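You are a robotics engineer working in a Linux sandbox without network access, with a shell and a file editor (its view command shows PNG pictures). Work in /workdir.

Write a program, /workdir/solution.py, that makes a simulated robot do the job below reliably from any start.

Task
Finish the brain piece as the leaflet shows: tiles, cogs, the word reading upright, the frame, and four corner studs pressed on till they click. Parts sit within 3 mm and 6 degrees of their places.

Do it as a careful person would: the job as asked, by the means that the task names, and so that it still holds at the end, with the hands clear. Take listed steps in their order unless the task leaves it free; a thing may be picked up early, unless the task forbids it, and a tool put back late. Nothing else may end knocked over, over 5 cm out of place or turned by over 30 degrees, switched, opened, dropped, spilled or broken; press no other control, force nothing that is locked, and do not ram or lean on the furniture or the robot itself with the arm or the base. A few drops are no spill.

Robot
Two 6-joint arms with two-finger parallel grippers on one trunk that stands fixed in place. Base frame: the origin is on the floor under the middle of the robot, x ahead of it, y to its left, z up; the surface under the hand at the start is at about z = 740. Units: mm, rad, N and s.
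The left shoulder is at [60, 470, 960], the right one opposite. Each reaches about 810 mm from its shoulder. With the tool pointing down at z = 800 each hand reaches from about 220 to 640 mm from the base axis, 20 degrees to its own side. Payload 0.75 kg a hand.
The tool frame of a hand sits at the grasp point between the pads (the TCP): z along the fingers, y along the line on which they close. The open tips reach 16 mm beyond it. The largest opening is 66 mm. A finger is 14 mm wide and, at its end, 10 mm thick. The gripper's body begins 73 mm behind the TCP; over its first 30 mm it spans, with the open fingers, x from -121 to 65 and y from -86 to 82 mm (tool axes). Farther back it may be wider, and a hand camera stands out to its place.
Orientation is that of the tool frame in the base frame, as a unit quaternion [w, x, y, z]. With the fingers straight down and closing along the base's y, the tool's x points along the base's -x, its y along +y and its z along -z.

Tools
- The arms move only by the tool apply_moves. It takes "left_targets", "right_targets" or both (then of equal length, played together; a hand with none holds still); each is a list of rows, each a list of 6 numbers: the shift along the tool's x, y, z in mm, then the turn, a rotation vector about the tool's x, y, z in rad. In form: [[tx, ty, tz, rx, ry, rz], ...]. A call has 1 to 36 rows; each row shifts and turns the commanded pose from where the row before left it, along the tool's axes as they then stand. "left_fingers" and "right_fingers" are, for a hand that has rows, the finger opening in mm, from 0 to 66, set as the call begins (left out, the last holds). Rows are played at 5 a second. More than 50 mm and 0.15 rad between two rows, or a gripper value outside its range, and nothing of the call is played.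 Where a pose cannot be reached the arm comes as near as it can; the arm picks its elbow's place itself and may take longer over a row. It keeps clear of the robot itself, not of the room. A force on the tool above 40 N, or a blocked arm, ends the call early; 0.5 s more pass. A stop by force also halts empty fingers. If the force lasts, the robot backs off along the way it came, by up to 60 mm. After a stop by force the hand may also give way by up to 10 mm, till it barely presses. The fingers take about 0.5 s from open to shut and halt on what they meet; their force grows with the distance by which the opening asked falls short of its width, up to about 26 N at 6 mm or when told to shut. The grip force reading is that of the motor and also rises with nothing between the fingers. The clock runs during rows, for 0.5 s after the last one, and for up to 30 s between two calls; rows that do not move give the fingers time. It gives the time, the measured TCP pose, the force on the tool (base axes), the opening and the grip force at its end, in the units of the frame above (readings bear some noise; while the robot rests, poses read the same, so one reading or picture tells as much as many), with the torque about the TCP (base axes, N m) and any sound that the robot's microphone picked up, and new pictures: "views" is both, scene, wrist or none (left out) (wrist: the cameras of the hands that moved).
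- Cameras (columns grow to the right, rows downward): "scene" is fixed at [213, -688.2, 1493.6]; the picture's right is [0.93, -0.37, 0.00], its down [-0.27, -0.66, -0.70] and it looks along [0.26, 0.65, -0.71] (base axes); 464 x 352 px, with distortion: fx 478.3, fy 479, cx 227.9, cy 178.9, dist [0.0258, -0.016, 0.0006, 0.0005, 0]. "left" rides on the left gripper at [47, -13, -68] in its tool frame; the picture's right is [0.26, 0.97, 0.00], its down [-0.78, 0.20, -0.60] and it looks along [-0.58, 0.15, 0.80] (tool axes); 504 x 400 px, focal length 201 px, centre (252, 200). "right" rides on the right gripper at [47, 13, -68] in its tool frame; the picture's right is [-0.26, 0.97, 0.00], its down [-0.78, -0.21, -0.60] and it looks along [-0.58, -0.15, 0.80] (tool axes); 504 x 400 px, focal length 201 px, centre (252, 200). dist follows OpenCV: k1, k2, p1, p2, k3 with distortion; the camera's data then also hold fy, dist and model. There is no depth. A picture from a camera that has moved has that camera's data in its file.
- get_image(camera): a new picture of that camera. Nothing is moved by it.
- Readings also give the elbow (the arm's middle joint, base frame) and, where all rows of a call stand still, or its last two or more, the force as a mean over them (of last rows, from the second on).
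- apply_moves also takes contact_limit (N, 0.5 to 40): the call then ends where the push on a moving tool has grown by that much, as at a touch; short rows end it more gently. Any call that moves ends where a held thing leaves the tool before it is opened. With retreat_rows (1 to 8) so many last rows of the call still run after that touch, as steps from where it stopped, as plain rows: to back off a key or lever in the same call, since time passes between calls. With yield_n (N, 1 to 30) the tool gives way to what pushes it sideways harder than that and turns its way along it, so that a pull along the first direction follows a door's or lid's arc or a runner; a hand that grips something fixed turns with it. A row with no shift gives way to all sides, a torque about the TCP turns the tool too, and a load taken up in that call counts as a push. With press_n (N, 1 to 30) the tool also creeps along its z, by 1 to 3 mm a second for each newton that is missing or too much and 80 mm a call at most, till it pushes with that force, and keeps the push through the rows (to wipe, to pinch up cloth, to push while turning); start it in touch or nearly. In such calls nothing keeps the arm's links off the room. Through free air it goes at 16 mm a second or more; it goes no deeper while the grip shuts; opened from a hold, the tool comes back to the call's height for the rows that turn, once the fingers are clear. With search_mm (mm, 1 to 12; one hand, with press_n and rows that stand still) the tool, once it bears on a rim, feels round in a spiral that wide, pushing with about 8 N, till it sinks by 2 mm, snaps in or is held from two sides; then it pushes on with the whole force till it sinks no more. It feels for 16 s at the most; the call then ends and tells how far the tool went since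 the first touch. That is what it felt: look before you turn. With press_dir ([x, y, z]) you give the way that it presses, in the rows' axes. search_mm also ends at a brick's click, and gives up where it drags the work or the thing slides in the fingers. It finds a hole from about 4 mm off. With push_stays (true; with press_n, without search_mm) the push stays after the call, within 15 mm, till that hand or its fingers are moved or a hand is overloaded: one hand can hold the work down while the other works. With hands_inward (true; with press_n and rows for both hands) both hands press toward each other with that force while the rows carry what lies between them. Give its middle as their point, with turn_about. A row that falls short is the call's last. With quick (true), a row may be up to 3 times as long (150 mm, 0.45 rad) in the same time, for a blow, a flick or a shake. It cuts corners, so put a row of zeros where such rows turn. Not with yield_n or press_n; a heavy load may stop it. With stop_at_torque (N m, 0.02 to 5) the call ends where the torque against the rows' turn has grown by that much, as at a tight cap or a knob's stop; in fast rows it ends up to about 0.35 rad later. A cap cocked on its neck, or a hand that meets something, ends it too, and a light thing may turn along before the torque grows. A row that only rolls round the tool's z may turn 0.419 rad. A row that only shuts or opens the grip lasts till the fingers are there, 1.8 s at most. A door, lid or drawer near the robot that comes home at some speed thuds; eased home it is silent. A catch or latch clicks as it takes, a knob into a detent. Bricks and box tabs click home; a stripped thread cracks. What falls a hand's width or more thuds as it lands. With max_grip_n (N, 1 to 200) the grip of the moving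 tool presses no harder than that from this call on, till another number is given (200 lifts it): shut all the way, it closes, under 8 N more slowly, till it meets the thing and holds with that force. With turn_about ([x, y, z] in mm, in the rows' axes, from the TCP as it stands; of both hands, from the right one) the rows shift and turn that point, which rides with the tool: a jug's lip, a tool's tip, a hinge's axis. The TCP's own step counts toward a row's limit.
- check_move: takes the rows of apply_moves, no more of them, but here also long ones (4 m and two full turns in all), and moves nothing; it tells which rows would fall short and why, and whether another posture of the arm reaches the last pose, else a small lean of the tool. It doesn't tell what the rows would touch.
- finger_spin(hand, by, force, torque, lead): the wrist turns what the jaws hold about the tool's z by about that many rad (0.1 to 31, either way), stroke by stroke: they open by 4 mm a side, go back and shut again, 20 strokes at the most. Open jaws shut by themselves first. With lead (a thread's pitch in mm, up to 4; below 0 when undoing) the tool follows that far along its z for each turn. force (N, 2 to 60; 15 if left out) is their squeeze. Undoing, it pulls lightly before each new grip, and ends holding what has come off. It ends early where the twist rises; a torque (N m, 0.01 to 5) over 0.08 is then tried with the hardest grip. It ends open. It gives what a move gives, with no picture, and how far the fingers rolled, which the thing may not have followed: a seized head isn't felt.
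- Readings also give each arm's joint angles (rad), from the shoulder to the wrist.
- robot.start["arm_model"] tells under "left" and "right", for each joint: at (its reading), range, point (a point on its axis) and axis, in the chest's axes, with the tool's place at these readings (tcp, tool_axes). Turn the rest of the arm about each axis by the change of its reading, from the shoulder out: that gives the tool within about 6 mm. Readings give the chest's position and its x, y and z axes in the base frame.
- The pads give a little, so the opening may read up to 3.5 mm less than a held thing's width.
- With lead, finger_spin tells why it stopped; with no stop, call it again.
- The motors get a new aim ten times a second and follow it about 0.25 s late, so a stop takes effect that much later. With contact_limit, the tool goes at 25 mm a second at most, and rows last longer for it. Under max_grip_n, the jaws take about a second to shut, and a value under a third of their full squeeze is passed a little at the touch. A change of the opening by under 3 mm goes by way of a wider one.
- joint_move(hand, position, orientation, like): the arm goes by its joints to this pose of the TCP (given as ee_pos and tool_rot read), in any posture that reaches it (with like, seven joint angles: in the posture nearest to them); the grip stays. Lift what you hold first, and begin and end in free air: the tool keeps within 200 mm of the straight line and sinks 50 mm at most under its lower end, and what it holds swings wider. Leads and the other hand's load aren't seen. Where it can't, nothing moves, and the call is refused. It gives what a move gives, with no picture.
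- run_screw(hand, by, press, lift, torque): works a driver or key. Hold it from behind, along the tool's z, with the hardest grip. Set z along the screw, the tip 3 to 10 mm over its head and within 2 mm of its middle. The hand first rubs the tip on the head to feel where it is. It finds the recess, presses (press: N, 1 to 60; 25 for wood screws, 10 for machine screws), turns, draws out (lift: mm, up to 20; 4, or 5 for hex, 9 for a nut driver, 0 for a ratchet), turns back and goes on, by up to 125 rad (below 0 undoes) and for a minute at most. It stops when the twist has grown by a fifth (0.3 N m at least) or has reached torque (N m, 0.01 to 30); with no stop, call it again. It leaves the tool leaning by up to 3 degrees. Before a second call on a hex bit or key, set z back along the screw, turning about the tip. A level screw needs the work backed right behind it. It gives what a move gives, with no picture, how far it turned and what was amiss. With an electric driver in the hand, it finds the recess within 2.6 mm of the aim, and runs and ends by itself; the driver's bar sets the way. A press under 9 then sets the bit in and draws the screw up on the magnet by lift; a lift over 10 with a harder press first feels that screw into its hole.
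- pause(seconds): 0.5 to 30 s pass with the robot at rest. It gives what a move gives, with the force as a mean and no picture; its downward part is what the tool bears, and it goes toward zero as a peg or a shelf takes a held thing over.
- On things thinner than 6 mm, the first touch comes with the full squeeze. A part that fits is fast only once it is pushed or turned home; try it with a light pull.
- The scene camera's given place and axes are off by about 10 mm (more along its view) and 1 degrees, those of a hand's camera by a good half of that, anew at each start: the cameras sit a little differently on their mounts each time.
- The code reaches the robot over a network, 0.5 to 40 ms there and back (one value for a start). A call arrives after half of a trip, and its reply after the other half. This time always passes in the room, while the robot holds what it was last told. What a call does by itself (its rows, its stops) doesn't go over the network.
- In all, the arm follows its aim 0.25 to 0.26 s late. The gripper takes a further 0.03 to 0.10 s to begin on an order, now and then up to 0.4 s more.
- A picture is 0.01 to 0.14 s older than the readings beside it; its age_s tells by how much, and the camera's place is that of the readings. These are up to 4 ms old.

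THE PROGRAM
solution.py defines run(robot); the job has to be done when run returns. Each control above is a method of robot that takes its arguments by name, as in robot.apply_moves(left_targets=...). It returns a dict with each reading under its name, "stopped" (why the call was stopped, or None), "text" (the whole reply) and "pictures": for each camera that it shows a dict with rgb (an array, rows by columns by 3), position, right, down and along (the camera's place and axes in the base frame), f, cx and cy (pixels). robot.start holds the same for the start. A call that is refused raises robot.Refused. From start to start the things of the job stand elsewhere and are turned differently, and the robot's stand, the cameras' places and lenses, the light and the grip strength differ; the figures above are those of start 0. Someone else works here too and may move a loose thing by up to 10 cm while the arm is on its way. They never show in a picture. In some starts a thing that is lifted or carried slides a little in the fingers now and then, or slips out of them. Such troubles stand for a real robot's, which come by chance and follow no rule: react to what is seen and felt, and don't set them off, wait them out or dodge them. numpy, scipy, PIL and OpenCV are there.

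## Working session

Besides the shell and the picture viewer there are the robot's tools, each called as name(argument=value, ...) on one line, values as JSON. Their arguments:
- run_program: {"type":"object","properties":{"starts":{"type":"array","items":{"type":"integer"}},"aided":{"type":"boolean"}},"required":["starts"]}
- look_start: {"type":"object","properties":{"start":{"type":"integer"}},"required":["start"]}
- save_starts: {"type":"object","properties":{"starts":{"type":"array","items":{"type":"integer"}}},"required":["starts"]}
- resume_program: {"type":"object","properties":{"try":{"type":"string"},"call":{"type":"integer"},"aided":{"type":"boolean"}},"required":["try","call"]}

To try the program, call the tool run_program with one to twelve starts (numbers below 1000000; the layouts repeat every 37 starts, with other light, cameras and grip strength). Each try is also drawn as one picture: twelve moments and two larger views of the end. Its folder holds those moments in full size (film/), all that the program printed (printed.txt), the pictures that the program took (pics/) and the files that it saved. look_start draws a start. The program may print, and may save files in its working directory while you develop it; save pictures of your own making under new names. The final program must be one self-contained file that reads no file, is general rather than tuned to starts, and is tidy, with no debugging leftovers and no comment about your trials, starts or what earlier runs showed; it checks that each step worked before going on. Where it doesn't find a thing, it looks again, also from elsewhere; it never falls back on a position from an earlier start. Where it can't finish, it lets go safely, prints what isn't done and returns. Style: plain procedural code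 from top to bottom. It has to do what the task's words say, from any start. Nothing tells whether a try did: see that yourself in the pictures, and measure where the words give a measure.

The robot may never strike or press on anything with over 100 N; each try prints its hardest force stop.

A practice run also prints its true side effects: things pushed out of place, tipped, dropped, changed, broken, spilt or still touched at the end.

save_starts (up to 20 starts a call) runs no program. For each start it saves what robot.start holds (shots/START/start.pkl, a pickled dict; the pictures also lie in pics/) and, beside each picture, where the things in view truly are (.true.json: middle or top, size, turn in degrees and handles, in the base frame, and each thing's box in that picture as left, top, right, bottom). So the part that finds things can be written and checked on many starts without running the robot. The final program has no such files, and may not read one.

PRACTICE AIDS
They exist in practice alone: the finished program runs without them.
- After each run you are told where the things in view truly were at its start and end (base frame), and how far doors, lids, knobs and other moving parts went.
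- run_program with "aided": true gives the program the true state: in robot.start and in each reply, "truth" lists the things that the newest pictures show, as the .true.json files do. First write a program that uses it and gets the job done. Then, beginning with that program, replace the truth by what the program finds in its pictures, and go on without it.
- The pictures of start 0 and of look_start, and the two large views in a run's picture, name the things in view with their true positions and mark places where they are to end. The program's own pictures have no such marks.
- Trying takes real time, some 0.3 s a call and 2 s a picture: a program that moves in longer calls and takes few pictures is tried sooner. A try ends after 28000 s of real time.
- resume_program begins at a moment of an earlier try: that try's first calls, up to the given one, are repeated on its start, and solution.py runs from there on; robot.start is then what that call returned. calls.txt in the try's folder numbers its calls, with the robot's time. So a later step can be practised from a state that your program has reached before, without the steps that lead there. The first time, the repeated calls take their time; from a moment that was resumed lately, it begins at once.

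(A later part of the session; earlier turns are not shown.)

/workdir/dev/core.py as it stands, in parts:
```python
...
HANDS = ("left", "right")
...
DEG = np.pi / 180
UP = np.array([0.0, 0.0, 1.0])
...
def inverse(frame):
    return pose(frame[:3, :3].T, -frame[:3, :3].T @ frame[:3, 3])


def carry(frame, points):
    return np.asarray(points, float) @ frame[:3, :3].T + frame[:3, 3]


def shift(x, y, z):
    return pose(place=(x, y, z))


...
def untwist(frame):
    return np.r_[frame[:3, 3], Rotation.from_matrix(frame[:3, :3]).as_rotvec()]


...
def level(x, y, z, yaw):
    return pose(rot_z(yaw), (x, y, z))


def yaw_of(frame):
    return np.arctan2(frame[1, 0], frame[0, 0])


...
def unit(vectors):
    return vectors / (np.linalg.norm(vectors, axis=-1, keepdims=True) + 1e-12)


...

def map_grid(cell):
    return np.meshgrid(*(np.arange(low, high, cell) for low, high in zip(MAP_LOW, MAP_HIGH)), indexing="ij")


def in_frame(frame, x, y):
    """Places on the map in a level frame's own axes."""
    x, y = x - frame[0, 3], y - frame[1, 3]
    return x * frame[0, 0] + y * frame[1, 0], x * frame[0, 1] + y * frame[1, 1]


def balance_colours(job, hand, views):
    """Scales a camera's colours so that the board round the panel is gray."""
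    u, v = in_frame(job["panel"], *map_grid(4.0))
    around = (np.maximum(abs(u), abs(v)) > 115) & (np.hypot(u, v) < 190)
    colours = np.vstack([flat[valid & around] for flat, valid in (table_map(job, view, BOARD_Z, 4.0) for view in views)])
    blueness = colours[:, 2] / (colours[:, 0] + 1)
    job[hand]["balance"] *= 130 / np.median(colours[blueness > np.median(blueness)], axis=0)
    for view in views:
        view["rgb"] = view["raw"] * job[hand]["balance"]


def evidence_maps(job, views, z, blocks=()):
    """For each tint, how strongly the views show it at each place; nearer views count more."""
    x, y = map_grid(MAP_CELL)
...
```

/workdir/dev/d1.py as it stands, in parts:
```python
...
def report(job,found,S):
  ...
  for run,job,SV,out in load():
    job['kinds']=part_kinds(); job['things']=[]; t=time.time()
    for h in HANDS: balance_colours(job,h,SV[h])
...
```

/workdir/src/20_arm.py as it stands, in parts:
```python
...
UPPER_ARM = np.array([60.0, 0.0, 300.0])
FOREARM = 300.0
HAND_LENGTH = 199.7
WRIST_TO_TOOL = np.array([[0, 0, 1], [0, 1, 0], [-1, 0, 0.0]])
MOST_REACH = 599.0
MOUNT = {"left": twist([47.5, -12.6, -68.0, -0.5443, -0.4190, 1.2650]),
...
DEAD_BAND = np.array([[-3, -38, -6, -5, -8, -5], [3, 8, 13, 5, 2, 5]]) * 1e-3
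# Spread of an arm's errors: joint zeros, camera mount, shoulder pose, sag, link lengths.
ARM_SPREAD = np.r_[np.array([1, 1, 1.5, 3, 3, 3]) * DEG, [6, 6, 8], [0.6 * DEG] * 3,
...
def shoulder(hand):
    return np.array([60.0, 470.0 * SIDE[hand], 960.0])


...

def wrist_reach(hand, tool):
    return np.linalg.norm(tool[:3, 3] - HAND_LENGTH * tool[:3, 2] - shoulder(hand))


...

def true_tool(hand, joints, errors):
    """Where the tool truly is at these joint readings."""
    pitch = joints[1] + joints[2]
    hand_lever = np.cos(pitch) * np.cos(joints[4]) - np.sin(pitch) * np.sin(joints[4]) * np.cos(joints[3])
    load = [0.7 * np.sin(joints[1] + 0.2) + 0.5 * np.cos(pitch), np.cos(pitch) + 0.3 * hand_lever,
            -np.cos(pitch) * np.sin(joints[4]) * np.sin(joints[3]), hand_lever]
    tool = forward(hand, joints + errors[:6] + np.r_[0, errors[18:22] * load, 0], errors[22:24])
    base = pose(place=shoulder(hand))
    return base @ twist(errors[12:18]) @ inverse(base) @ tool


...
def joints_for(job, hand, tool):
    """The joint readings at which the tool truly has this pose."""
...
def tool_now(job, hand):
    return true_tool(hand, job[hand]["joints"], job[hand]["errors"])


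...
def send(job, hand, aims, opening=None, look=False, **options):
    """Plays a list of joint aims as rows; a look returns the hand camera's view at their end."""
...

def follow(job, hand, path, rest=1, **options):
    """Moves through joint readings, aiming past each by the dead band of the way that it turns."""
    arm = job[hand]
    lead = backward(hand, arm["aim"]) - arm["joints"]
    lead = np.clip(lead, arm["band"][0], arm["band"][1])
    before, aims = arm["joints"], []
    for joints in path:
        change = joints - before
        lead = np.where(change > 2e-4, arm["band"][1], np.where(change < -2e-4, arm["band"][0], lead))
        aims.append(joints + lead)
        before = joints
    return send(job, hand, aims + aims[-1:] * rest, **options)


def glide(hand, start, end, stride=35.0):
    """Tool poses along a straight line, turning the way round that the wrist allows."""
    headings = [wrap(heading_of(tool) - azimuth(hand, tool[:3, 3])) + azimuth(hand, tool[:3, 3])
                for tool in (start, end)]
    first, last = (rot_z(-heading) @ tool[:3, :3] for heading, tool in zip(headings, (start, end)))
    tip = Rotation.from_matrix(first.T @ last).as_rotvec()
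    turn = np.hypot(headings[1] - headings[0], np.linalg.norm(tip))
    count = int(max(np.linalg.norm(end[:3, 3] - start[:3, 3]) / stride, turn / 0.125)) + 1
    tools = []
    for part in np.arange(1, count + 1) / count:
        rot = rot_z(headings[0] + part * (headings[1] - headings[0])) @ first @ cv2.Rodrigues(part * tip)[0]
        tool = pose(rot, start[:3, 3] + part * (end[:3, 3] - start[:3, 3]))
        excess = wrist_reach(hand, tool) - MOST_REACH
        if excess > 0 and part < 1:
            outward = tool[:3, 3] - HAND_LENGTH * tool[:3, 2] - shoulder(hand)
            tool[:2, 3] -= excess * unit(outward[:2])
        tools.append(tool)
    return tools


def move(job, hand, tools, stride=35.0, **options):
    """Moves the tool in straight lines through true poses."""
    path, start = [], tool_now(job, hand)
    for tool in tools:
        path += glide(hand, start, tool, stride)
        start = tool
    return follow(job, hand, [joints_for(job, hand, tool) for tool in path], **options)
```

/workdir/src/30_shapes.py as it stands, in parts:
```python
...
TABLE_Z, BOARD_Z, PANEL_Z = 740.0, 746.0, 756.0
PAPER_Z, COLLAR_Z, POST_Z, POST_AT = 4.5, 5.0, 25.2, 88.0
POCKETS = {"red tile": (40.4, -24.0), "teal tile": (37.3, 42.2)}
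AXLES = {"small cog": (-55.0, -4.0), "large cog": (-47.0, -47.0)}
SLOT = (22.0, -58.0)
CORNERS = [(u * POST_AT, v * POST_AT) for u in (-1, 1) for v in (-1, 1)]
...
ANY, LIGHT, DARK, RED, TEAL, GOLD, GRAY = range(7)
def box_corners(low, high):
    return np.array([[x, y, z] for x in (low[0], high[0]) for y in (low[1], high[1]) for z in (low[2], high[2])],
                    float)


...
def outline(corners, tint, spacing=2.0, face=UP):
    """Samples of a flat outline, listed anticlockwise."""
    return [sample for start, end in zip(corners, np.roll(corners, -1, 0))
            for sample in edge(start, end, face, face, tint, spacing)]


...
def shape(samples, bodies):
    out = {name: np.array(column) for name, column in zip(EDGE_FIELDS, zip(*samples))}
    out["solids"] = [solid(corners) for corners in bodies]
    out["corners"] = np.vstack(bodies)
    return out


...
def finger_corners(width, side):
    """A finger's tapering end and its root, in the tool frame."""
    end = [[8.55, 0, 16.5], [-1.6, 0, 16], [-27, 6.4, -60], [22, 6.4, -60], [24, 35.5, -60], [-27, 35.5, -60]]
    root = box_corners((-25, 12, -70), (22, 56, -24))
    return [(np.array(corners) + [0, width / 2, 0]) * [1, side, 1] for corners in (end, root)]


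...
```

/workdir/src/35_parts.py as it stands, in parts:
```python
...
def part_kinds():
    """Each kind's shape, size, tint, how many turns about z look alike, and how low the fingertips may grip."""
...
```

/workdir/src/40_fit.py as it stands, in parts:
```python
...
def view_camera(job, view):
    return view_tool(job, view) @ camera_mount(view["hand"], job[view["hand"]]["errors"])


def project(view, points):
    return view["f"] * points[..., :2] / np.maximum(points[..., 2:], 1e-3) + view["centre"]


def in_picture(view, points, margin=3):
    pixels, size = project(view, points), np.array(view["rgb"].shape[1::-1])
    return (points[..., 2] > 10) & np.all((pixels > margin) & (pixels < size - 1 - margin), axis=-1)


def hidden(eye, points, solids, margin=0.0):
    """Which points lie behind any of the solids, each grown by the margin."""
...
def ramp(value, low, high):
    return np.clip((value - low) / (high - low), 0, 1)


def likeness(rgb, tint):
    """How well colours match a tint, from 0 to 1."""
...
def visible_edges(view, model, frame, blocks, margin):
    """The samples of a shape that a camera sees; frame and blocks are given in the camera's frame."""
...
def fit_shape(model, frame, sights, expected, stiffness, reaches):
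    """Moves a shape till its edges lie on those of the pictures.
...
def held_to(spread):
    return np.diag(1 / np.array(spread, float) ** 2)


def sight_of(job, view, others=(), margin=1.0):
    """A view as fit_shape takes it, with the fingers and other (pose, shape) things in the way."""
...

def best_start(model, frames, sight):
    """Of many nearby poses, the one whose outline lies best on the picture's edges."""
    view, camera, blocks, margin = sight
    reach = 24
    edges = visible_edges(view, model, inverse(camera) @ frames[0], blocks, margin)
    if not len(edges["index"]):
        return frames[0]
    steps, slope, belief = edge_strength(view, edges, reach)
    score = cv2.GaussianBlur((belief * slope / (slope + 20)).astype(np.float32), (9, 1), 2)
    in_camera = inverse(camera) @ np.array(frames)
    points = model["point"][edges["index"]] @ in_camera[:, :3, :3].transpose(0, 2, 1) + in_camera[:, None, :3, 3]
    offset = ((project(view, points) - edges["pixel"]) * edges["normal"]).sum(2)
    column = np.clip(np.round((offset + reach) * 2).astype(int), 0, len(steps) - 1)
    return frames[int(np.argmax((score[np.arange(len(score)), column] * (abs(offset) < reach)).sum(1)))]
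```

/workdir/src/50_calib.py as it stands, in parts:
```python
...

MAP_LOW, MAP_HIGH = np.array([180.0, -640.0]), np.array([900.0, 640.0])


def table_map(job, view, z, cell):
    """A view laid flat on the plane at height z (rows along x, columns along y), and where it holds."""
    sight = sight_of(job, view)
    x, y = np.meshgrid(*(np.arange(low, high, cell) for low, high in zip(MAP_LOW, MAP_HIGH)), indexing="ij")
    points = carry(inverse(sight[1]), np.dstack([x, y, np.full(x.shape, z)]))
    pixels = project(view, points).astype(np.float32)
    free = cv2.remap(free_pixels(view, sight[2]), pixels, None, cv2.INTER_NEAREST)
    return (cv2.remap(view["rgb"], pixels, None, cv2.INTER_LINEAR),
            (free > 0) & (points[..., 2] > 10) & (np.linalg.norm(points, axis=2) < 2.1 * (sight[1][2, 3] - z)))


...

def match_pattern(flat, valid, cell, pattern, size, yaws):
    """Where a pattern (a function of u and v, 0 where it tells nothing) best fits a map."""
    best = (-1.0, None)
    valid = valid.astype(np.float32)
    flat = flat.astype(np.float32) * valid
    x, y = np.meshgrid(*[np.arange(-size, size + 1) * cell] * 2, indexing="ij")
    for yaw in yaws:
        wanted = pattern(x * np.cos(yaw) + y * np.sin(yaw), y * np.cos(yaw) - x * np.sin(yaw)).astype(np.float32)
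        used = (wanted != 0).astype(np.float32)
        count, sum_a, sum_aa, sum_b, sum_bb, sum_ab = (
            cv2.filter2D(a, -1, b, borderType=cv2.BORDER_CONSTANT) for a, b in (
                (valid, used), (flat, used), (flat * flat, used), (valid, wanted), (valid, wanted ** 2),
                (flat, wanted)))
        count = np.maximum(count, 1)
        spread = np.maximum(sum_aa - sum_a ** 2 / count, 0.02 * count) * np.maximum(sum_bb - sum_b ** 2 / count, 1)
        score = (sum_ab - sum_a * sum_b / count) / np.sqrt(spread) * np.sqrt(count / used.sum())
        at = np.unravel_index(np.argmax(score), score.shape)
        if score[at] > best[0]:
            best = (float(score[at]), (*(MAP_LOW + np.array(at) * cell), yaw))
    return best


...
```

View /workdir/dev/a.png

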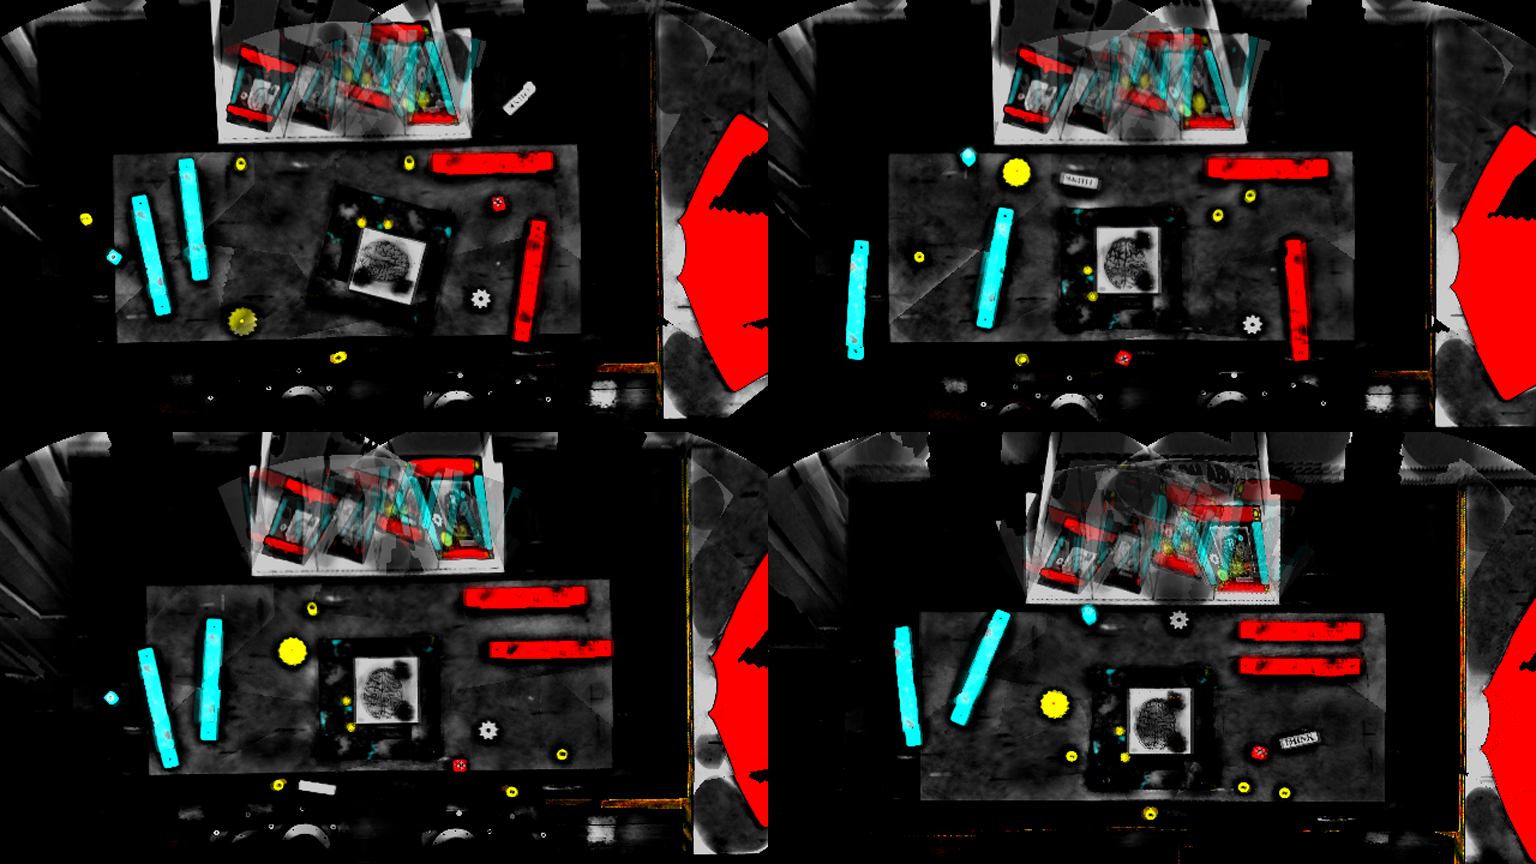

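```bash
cd /workdir; python3 - <<'E'
import re
def sub(path,a,b,new):
    s=open(path).read(); i=s.index(a); j=s.index(b,i) if b else len(s); open(path,'w').write(s[:i]+new+s[j:])
sub('src/20_arm.py','def wrist_reach','def true_tool','''def wrist_of(hand, tools):
    return tools[..., :3, 3] - HAND_LENGTH * tools[..., :3, 2] - shoulder(hand)


def wrist_reach(hand, tools):
    return np.linalg.norm(wrist_of(hand, tools), axis=-1)


def backward(hand, tools):
    """The joint angles of a tool pose, or of an array of them."""
    wrist, far, upper = wrist_of(hand, tools), wrist_reach(hand, tools), np.linalg.norm(UPPER_ARM)
    crank = np.arctan2(UPPER_ARM[0], UPPER_ARM[2])
    at_shoulder = np.arccos(np.clip((upper ** 2 + far ** 2 - FOREARM ** 2) / (2 * upper * far), -1, 1))
    at_elbow = np.arccos(np.clip((upper ** 2 + FOREARM ** 2 - far ** 2) / (2 * upper * FOREARM), -1, 1))
    swing = np.arctan2(wrist[..., 1], wrist[..., 0])
    lift = np.pi / 2 - np.arcsin(wrist[..., 2] / far) - at_shoulder - crank
    bend = np.pi / 2 - at_elbow + crank
    undo_forearm = Rotation.from_euler("zy", -np.stack([swing, lift + bend], -1).reshape(-1, 2)).as_matrix()
    rest = undo_forearm.reshape(tools[..., :3, :3].shape) @ tools[..., :3, :3] @ WRIST_TO_TOOL.T
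    return np.stack([swing, lift, bend, np.arctan2(rest[..., 1, 0], -rest[..., 2, 0]),
                     np.arccos(np.clip(rest[..., 0, 0], -1, 1)), np.arctan2(rest[..., 0, 1], rest[..., 0, 2])], -1)


''')
sub('src/20_arm.py','def follow','def glide','''def follow(job, hand, path, rest=2, learn=False, **options):
    """Moves through joint readings, aiming past each by the dead band of the way that the joint turns.

    The last row aims at the middle of the band, so that the joints don't creep on.
    """
    arm = job[hand]
    band, before, aims = arm["band"], arm["joints"], []
    way = np.zeros(6)
    for joints in path:
        way = np.where(abs(joints - before) > 3e-4, np.sign(joints - before), way)
        aims.append(joints + band.mean(0) + way * (band[1] - band[0]) / 2)
        before = joints
    view = send(job, hand, aims + aims[-1:] * rest + [path[-1] + band.mean(0)], **options)
    if learn and not job["reply"]["stopped"]:
        for side, moved in enumerate((way < 0, way > 0)):
            band[side, moved] = np.clip(aims[-1] - arm["joints"], *(DEAD_BAND[side] + BAND_PLAY))[moved]
    return view


''')
sub('src/20_arm.py','def move(',None,'''def move(job, hand, tools, stride=35.0, **options):
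    """Moves the tool in straight lines through true poses, slowing down at each."""
    path, start = [job[hand]["joints"]], tool_now(job, hand)
    for tool in tools:
        path += [joints_for(job, hand, step) for step in glide(hand, start, tool, stride)]
        if abs(path[-1] - path[-2]).max() > 0.012:
            path[-1:] = [path[-2] + part * (path[-1] - path[-2]) for part in (0.6, 0.9, 1)]
        start = tool
    return follow(job, hand, path[1:], **options)


def settle(job, hand, tool, aside=0.5, high=1.0, rounds=4):
    """Nudges the tool till it stands at a pose; the wrist, which has least friction, does the last part."""
    for _ in range(rounds):
        now, joints = tool_now(job, hand), job[hand]["joints"]
        miss = tool[:3, 3] - now[:3, 3]
        turn = Rotation.from_matrix(tool[:3, :3] @ now[:3, :3].T).as_rotvec()
        TRACE.append((hand, miss, turn, job[hand]["band"].copy()))
        if job["reply"]["stopped"] or max(np.hypot(*miss[:2]) / aside, abs(miss[2]) / high, abs(turn[2]) * 150 / aside) < 1:
            return
        goal = joints_for(job, hand, tool)
        if np.hypot(*miss[:2]) < 2.5 and abs(miss[2]) < high and np.hypot(*turn[:2]) < 1.2 * DEG:
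            nudged = [true_tool(hand, joints + 1e-3 * axis, job[hand]["errors"]) for axis in np.eye(6)[3:]]
            slopes = np.array([np.r_[other[:2, 3] - now[:2, 3], untwist(other @ inverse(now))[5]] for other in nudged])
            goal = joints + np.r_[0, 0, 0, 1e-3 * np.linalg.solve(slopes.T, np.r_[miss[:2], turn[2]])]
        follow(job, hand, [goal], learn=True)


''')
s=open('src/20_arm.py').read()
s=s.replace("# Spread of an arm","BAND_PLAY = np.outer([-1, 1], [4, 20, 14, 7, 7, 6]) * 1e-3\nTRACE = []\n# Spread of an arm").replace("MOST_REACH = 599.0","MOST_REACH = 601.0")
s=s.replace('''            outward = tool[:3, 3] - HAND_LENGTH * tool[:3, 2] - shoulder(hand)
            tool[:2, 3] -= excess * unit(outward[:2])
''','''            tool[:2, 3] -= excess * unit(wrist_of(hand, tool)[:2])
''')
open('src/20_arm.py','w').write(s)

sub('src/40_fit.py','def best_start',None,'''def edge_votes(model, frame, shifts, sight, gradients):
    """How well a shape's outline lies on a picture's edges after each of many shifts."""
    view, camera, blocks, margin = sight
    edges = visible_edges(view, model, inverse(camera) @ frame, blocks, margin)
    if not len(edges["index"]):
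        return np.zeros(len(shifts)), 0
    at = project(view, edges["point"] + (shifts @ camera[:3, :3])[:, None]).astype(np.float32)
    across = sum(cv2.remap(gradient, at, None, cv2.INTER_LINEAR) * edges["normal"][:, axis, None]
                 for axis, gradient in enumerate(gradients))
    slope = np.linalg.norm(across, axis=2)
    return (slope / (slope + 12)).sum(1), len(edges["index"])


def locate(model, frames, shifts, sights, spread, tries=3):
    """The best fit of a shape, begun from the likeliest of many turns and shifts."""
    smooth = [cv2.GaussianBlur(sight[0]["rgb"], (0, 0), 1.0) for sight in sights]
    gradients = [[cv2.Sobel(picture, -1, *axis, scale=1 / 8) for axis in ((1, 0), (0, 1))] for picture in smooth]
    starts = []
    for frame in frames:
        votes, counts = zip(*(edge_votes(model, frame, shifts, *pair) for pair in zip(sights, gradients)))
        votes = sum(votes) / (sum(counts) + 5)
        starts.append((votes.max(), shift(*shifts[np.argmax(votes)]) @ frame))
    fits = [fit_shape(model, frame, sights, frame, held_to(spread), (4, 3, 3, 2, 2))
            for _, frame in sorted(starts, key=lambda start: -start[0])[:tries]]
    return max(fits, key=lambda fit: fit["match"])


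def shift_grid(reach, step, heights=(0,)):
    steps = np.arange(-reach, reach + 0.01, step)
    return np.array([(x, y, z) for x in steps for y in steps for z in heights], float)


def mark_match(kind, frame, sights):
    """How well a part's mark shows where this pose puts it, or None if no view faces it."""
    scores = []
    for view, camera, blocks, margin in sights:
        in_camera = inverse(camera) @ frame
        points = carry(in_camera, kind["mark"]["point"])
        shown = in_picture(view, points) & ~hidden(np.zeros(3), points, blocks, margin)
        if -unit(points.mean(0)) @ in_camera[:3, :3] @ kind["mark"]["face"] > 0.22 and shown.mean() > 0.7:
            at = project(view, points[None, shown]).astype(np.float32)
            shades = cv2.remap(view["rgb"], at, None, cv2.INTER_LINEAR)[0].mean(1)
            shades, wanted = (values - values.mean() for values in (shades / shades.mean(), kind["mark"]["shade"][shown]))
            scores.append(shades @ unit(wanted) / np.sqrt(shades @ shades + 0.01 * len(shades)))
    return max(scores, default=None)


''')

sub('src/50_calib.py','def table_map','def match_pattern','''def map_grid(cell):
    return np.meshgrid(*(np.arange(low, high, cell) for low, high in zip(MAP_LOW, MAP_HIGH)), indexing="ij", sparse=True)


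def table_map(job, view, z, cell, others=(), slant=2.1):
    """A view laid flat on the plane at height z (rows along x, columns along y), and where it holds."""
    _, camera, blocks, _ = sight_of(job, view, others)
    rows, columns = view["rgb"].shape[:2]
    grid = np.dstack(np.meshgrid(np.arange(0, columns, 4), np.arange(0, rows, 4))) + 1.5
    rays = unit(np.dstack([(grid - view["centre"]) / view["f"], np.ones(grid.shape[:2])]).reshape(-1, 3))
    sinking = -rays @ camera[2, :3]
    ends = rays * (camera[2, 3] - z) / np.maximum(sinking, 0.1)[:, None]
    free = (sinking > 1 / slant) & ~hidden(np.zeros(3), ends, blocks, 2.5)
    free = cv2.resize(np.uint8(free.reshape(grid.shape[:2])), (columns, rows), interpolation=cv2.INTER_NEAREST)
    lens = np.array([[view["f"], 0, view["centre"][0]], [0, view["f"], view["centre"][1]], [0, 0, 1]])
    warp = lens @ (inverse(camera) @ [[0, cell, MAP_LOW[0]], [cell, 0, MAP_LOW[1]], [0, 0, z], [0, 0, 1]])[:3]
    x, y = map_grid(cell)
    flat, valid = (cv2.warpPerspective(picture, warp, (y.size, x.size), flags=cv2.WARP_INVERSE_MAP | way)
                   for picture, way in ((view["rgb"], cv2.INTER_LINEAR), (free, cv2.INTER_NEAREST)))
    return flat, (valid > 0) & (np.hypot(x - camera[0, 3], y - camera[1, 3]) < slant * (camera[2, 3] - z))


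''')
s=open('src/50_calib.py').read()
s=s.replace("np.array([180.0, -640.0]), np.array([900.0, 640.0])","np.array([160.0, -680.0]), np.array([880.0, 680.0])")
open('src/50_calib.py','w').write(s)
s=open('src/30_shapes.py').read()
s=s.replace("root = box_corners((-25, 12, -70), (22, 56, -24))","root = box_corners((-27, 10, -70), (24, 60, -21))")
open('src/30_shapes.py','w').write(s)
E
cat > src/60_detect.py <<'E'
# ---------------------------------------------------------------- finding things

MAP_CELL = 2.0
LEAST_CONTRAST = 0.22


def in_frame(frame, x, y):
    """Places on the map in a level frame's own axes."""
    x, y = x - frame[0, 3], y - frame[1, 3]
    return x * frame[0, 0] + y * frame[1, 0], x * frame[0, 1] + y * frame[1, 1]


def balance_colours(job, hand, views):
    """Scales a camera's colours so that the board round the panel is gray."""
    u, v = in_frame(job["panel"], *map_grid(4.0))
    around = (np.maximum(abs(u), abs(v)) > 115) & (np.hypot(u, v) < 190)
    colours = np.vstack([flat[valid & around] for flat, valid in (table_map(job, view, BOARD_Z, 4.0) for view in views)])
    blueness = colours[:, 2] / (colours[:, 0] + 1)
    job[hand]["balance"] *= 130 / np.median(colours[blueness > np.median(blueness)], axis=0)
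    for view in views:
        view["rgb"] = view["raw"] * job[hand]["balance"]


def evidence_maps(job, views, z, others=(), slant=2.1):
    """For each tint, how strongly the views show it at each place, and where they see at all."""
    x, y = map_grid(MAP_CELL)
    maps = {tint: np.zeros((x.size, y.size), np.float32) for tint in (RED, TEAL, GOLD, GRAY, LIGHT, DARK)}
    weights = np.zeros((x.size, y.size), np.float32)
    for view in views:
        flat, valid = table_map(job, view, z, MAP_CELL, others, slant)
        if not valid.any():
            continue
        eye = view_camera(job, view)[:3, 3]
        weight = (100 * (eye[2] - z) / ((x - eye[0]) ** 2 + (y - eye[1]) ** 2 + (eye[2] - z) ** 2))[valid] ** 4
        colours = flat[valid]
        shade = np.clip(colours.mean(1), 1, 255)
        usual = np.full(valid.shape, np.median(shade), np.uint8)
        usual[valid] = shade
        shown = {tint: likeness(colours, tint) for tint in (RED, TEAL, GOLD, GRAY)}
        shown[LIGHT] = ramp(shade / np.maximum(cv2.medianBlur(usual, 41)[valid], 80), 1.03, 1.35) * shown[GRAY]
        shown[DARK] = 1 - ramp(colours.min(1), 60, 190)
        for tint in maps:
            maps[tint][valid] += weight * shown[tint]
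        weights[valid] += weight
    return {tint: maps[tint] / (weights + 1e-12) for tint in maps}, weights > 0


def remember(job, views, slant):
    """Writes what the views show into the job's maps of the table."""
    maps, seen = evidence_maps(job, views, BOARD_Z + 7, [job["leaflet"]], slant)
    job["maps"] = {tint: np.where(seen, maps[tint], job["maps"].get(tint, np.float32(0))) for tint in maps}


def scan(evidence, depth, reach, yaws, inside, outside, coarse=1):
    """The best contrast between the inside of a figure and its surround at each place, and its yaw.

    depth(u, v) tells how far a point lies inside the figure; inside and outside are ranges of it.
    """
    count = int(reach / MAP_CELL / coarse)
    x, y = np.meshgrid(*[np.arange(-count, count + 1) * MAP_CELL * coarse] * 2, indexing="ij")
    small = cv2.resize(evidence, None, fx=1 / coarse, fy=1 / coarse, interpolation=cv2.INTER_AREA)
    best, best_yaw = np.full(small.shape, -1, np.float32), np.zeros(small.shape, np.float32)
    for yaw in yaws:
        deep = depth(*in_frame(level(0, 0, 0, yaw), x, y))
        inner, outer = ((deep >= low) & (deep < high) for low, high in (inside, outside))
        score = cv2.filter2D(small, -1, np.float32(inner / inner.sum() - outer / outer.sum()),
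                             borderType=cv2.BORDER_CONSTANT)
        best_yaw[score > best] = yaw
        best = np.maximum(best, score)
    return (cv2.resize(best, evidence.shape[::-1], interpolation=cv2.INTER_CUBIC),
            cv2.resize(best_yaw, evidence.shape[::-1], interpolation=cv2.INTER_NEAREST))


def box_depth(half_u, half_v):
    return lambda u, v: np.minimum(half_u - abs(u), half_v - abs(v))


def peak(score, yaws, z):
    at = np.unravel_index(np.argmax(score), score.shape)
    return float(score[at]), level(*(MAP_LOW + np.array(at) * MAP_CELL), z, float(yaws[at]))


def find_furniture(job, views):
    """Finds the board and the leaflet's stand; False if either isn't seen."""
    maps, _ = evidence_maps(job, views, TABLE_Z + 3)
    score, yaws = scan(maps[GRAY], box_depth(160, 390), 440, np.arange(-12, 12.1, 0.5) * DEG, (0, 12), (-12, 0))
    board_score, board = peak(score, yaws, TABLE_Z)
    score, yaws = scan(1 - maps[DARK], lambda u, v: np.where(u < 30, np.minimum(u, 210 - abs(v)), 99), 240,
                       np.arange(-20, 20.1, 1) * DEG, (0, 20), (-12, 0))
    u, v = in_frame(board, *map_grid(MAP_CELL))
    leaflet_score, leaflet = peak(score * (u > 140) * (abs(v) < 300), yaws, TABLE_Z)
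    stand = [[x, y, z] for y in (-212.0, 212.0) for x, z in ((-5, 0), (-5, 6), (128, 268), (200, 268), (200, 0))]
    job["board"] = board, shape([], [box_corners((-160, -390, -5), (160, 390, BOARD_Z - TABLE_Z))])
    job["leaflet"] = leaflet, shape([], [np.array(stand)])
    return board_score > 0.3 and leaflet_score > 0.15


def board_depth(job, x, y):
    return box_depth(160, 390)(*in_frame(job["board"][0], x, y))


def table_depth(job, x, y):
    u, v = in_frame(job["board"][0], x, y)
    return box_depth(300, 515)(u - 88, v)


def ground_at(job, x, y):
    if box_depth(100, 100)(*in_frame(job["panel"], x, y)) > 0:
        return PANEL_Z
    return BOARD_Z if board_depth(job, x, y) > 0 else TABLE_Z


def middle_of(thing):
    return carry(thing["pose"], UP * thing["kind"]["size"][2] / 2)


def footprint(kind, frame):
    """How far each place on the map lies inside a part's outline."""
    u, v = in_frame(frame, *map_grid(MAP_CELL))
    half = kind["size"] / 2
    return box_depth(*half[:2])(u, v) if half[0] > half[1] else half[0] - np.hypot(u, v)


def forget(job, thing, margin=10):
    """Wipes a thing from the maps."""
    flat = level(*middle_of(thing), yaw_of(thing["pose"]))
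    job["maps"][thing["kind"]["colour"]] *= footprint(thing["kind"], flat) < -margin


def detect(job):
    """Lists the loose parts that the maps show, as many of each kind as are still needed."""
    x, y = map_grid(MAP_CELL)
    u, v = in_frame(job["leaflet"][0], x, y)
    free = (table_depth(job, x, y) > -5) & ~((u > -8) & (abs(v) < 214))
    maps = {tint: evidence * free for tint, evidence in job["maps"].items()}
    u, v = in_frame(job["panel"], x, y)
    for centre in CORNERS + list(AXLES.values()):
        maps[GOLD] *= np.hypot(u - centre[0], v - centre[1]) > 12
    maps[LIGHT] *= box_depth(58, 59)(u - 12, v - 12) < 0
    for thing in job["placed"]:
        maps[thing["kind"]["colour"]] *= footprint(thing["kind"], thing["pose"]) < -20
    for thing in job["mistaken"]:
        maps[thing["kind"]["colour"]] *= footprint(thing["kind"], thing["pose"]) < 0
    job["loose"] = []
    for kind in sorted(job["kinds"].values(), key=lambda kind: -kind["size"][0]):
        half, evidence = kind["size"] / 2, maps[kind["colour"]]
        if half[0] > half[1]:
            depth, turns = box_depth(*half[:2]), np.arange(0, 180, 3 if half[0] > 50 else 10) * DEG
        else:
            depth, turns = (lambda u, v: half[0] - np.hypot(u, v)), [0.0]
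        needed = sum(name == kind["name"] for name, _ in STEPS) - sum(thing["kind"] is kind for thing in job["placed"])
        for _ in range(needed):
            score, yaws = scan(evidence, depth, half[0] + 14, turns, (1, 99), (-11, -4), 2 if half[0] > 50 else 1)
            best, frame = peak(score, yaws, 0)
            if best > LEAST_CONTRAST:
                evidence *= footprint(kind, frame) < -8
                frame[2, 3] = ground_at(job, *frame[:2, 3])
                job["loose"].append({"kind": kind, "pose": frame, "score": best})


E
python3 - <<'E'
s=open('/workdir/src/35_parts.py').read()
s='''# The steps in their order: the kind of part and its place on the panel.
STEPS = ([(name, level(*POCKETS[name], 0, 0)) for name in ("red tile", "teal tile")]
         + [(name, level(*AXLES[name], COLLAR_Z, 0)) for name in ("small cog", "large cog")]
         + [("word", level(*SLOT, -SLOT_DEPTH, 0))]
         + [("teal bar", level(u, 0, 0, np.pi / 2)) for u in (-POST_AT, POST_AT)]
         + [("red bar", level(0, v, 0, 0)) for v in (-POST_AT, POST_AT)]
         + [("stud", level(*corner, 18, 0)) for corner in CORNERS])


'''+s
open('/workdir/src/35_parts.py','w').write(s)
s=open('/workdir/src/30_shapes.py').read()
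s=s.replace("SLOT = (22.0, -58.0)","SLOT, SLOT_DEPTH = (22.0, -58.0), 4.0")
open('/workdir/src/30_shapes.py','w').write(s)
s=open('/workdir/dev/d1.py').read()
s=s[:s.index("    job['kinds']")]+'''    job['kinds']=part_kinds(); job.update(placed=[],mistaken=[],maps={}); t=time.time()
    for h in HANDS: balance_colours(job,h,SV[h])
    V=SV['left']+SV['right']; ok=find_furniture(job,V); t1=time.time(); remember(job,V,2.1); t2=time.time(); detect(job)
    print(ok,job['board'][0][:2,3],job['leaflet'][0][:2,3],np.round([t1-t,t2-t1,time.time()-t2],1))
    report(job,job['loose'],int(run.split('start')[1]))
'''
open('/workdir/dev/d1.py','w').write(s)
E
bash dev/build.sh; python3 dev/d1.py
```

```text
True [498.  62.] [672.  66.] [5.5 1.1 2.3]
3 teal t 0.65/5 red ti 0.63/5 large  0.46/3 small  0.79/1 word 0.92/5 teal b 0.90/1 red ba 0.85/1 teal b 0.92/3 red ba 0.78/1 stud 0.74/2 stud 0.93/2 stud 0.80/4 stud 0.66/3
   false: []
True [492.  52.] [668.  52.] [4.9 1.1 2.2]
28 teal t 0.81/0 red ti 0.45/5 large  0.94/0 small  0.81/1 word 0.74/7 teal b 0.84/2 red ba 0.83/1 teal b 0.92/2 red ba 0.80/1 stud 0.80/1 stud 0.65/4 stud 0.73/1 stud 0.75/1
   false: []
True [494.   8.] [670.   8.] [5.  1.2 2.2]
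9 teal t 0.68/3 red ti 0.57/4 large  0.93/1 small  0.77/2 word 0.99/1 teal b 0.88/1 red ba 0.86/2 teal b 0.92/1 red ba 0.78/2 stud 0.70/1 stud 0.78/1 stud 0.69/0 stud 0.78/1
   false: []
True [444.  -2.] [620.  -4.] [5.2 1.1 2.3]
12 teal t 0.78/2 red ti 0.63/4 large  0.92/2 small  0.65/0 word 0.68/6 teal b 0.92/1 red ba 0.89/1 teal b 0.88/2 red ba 0.87/0 stud 0.86/1 stud 0.78/2 stud 0.80/1 stud 0.83/0
   false: []
```

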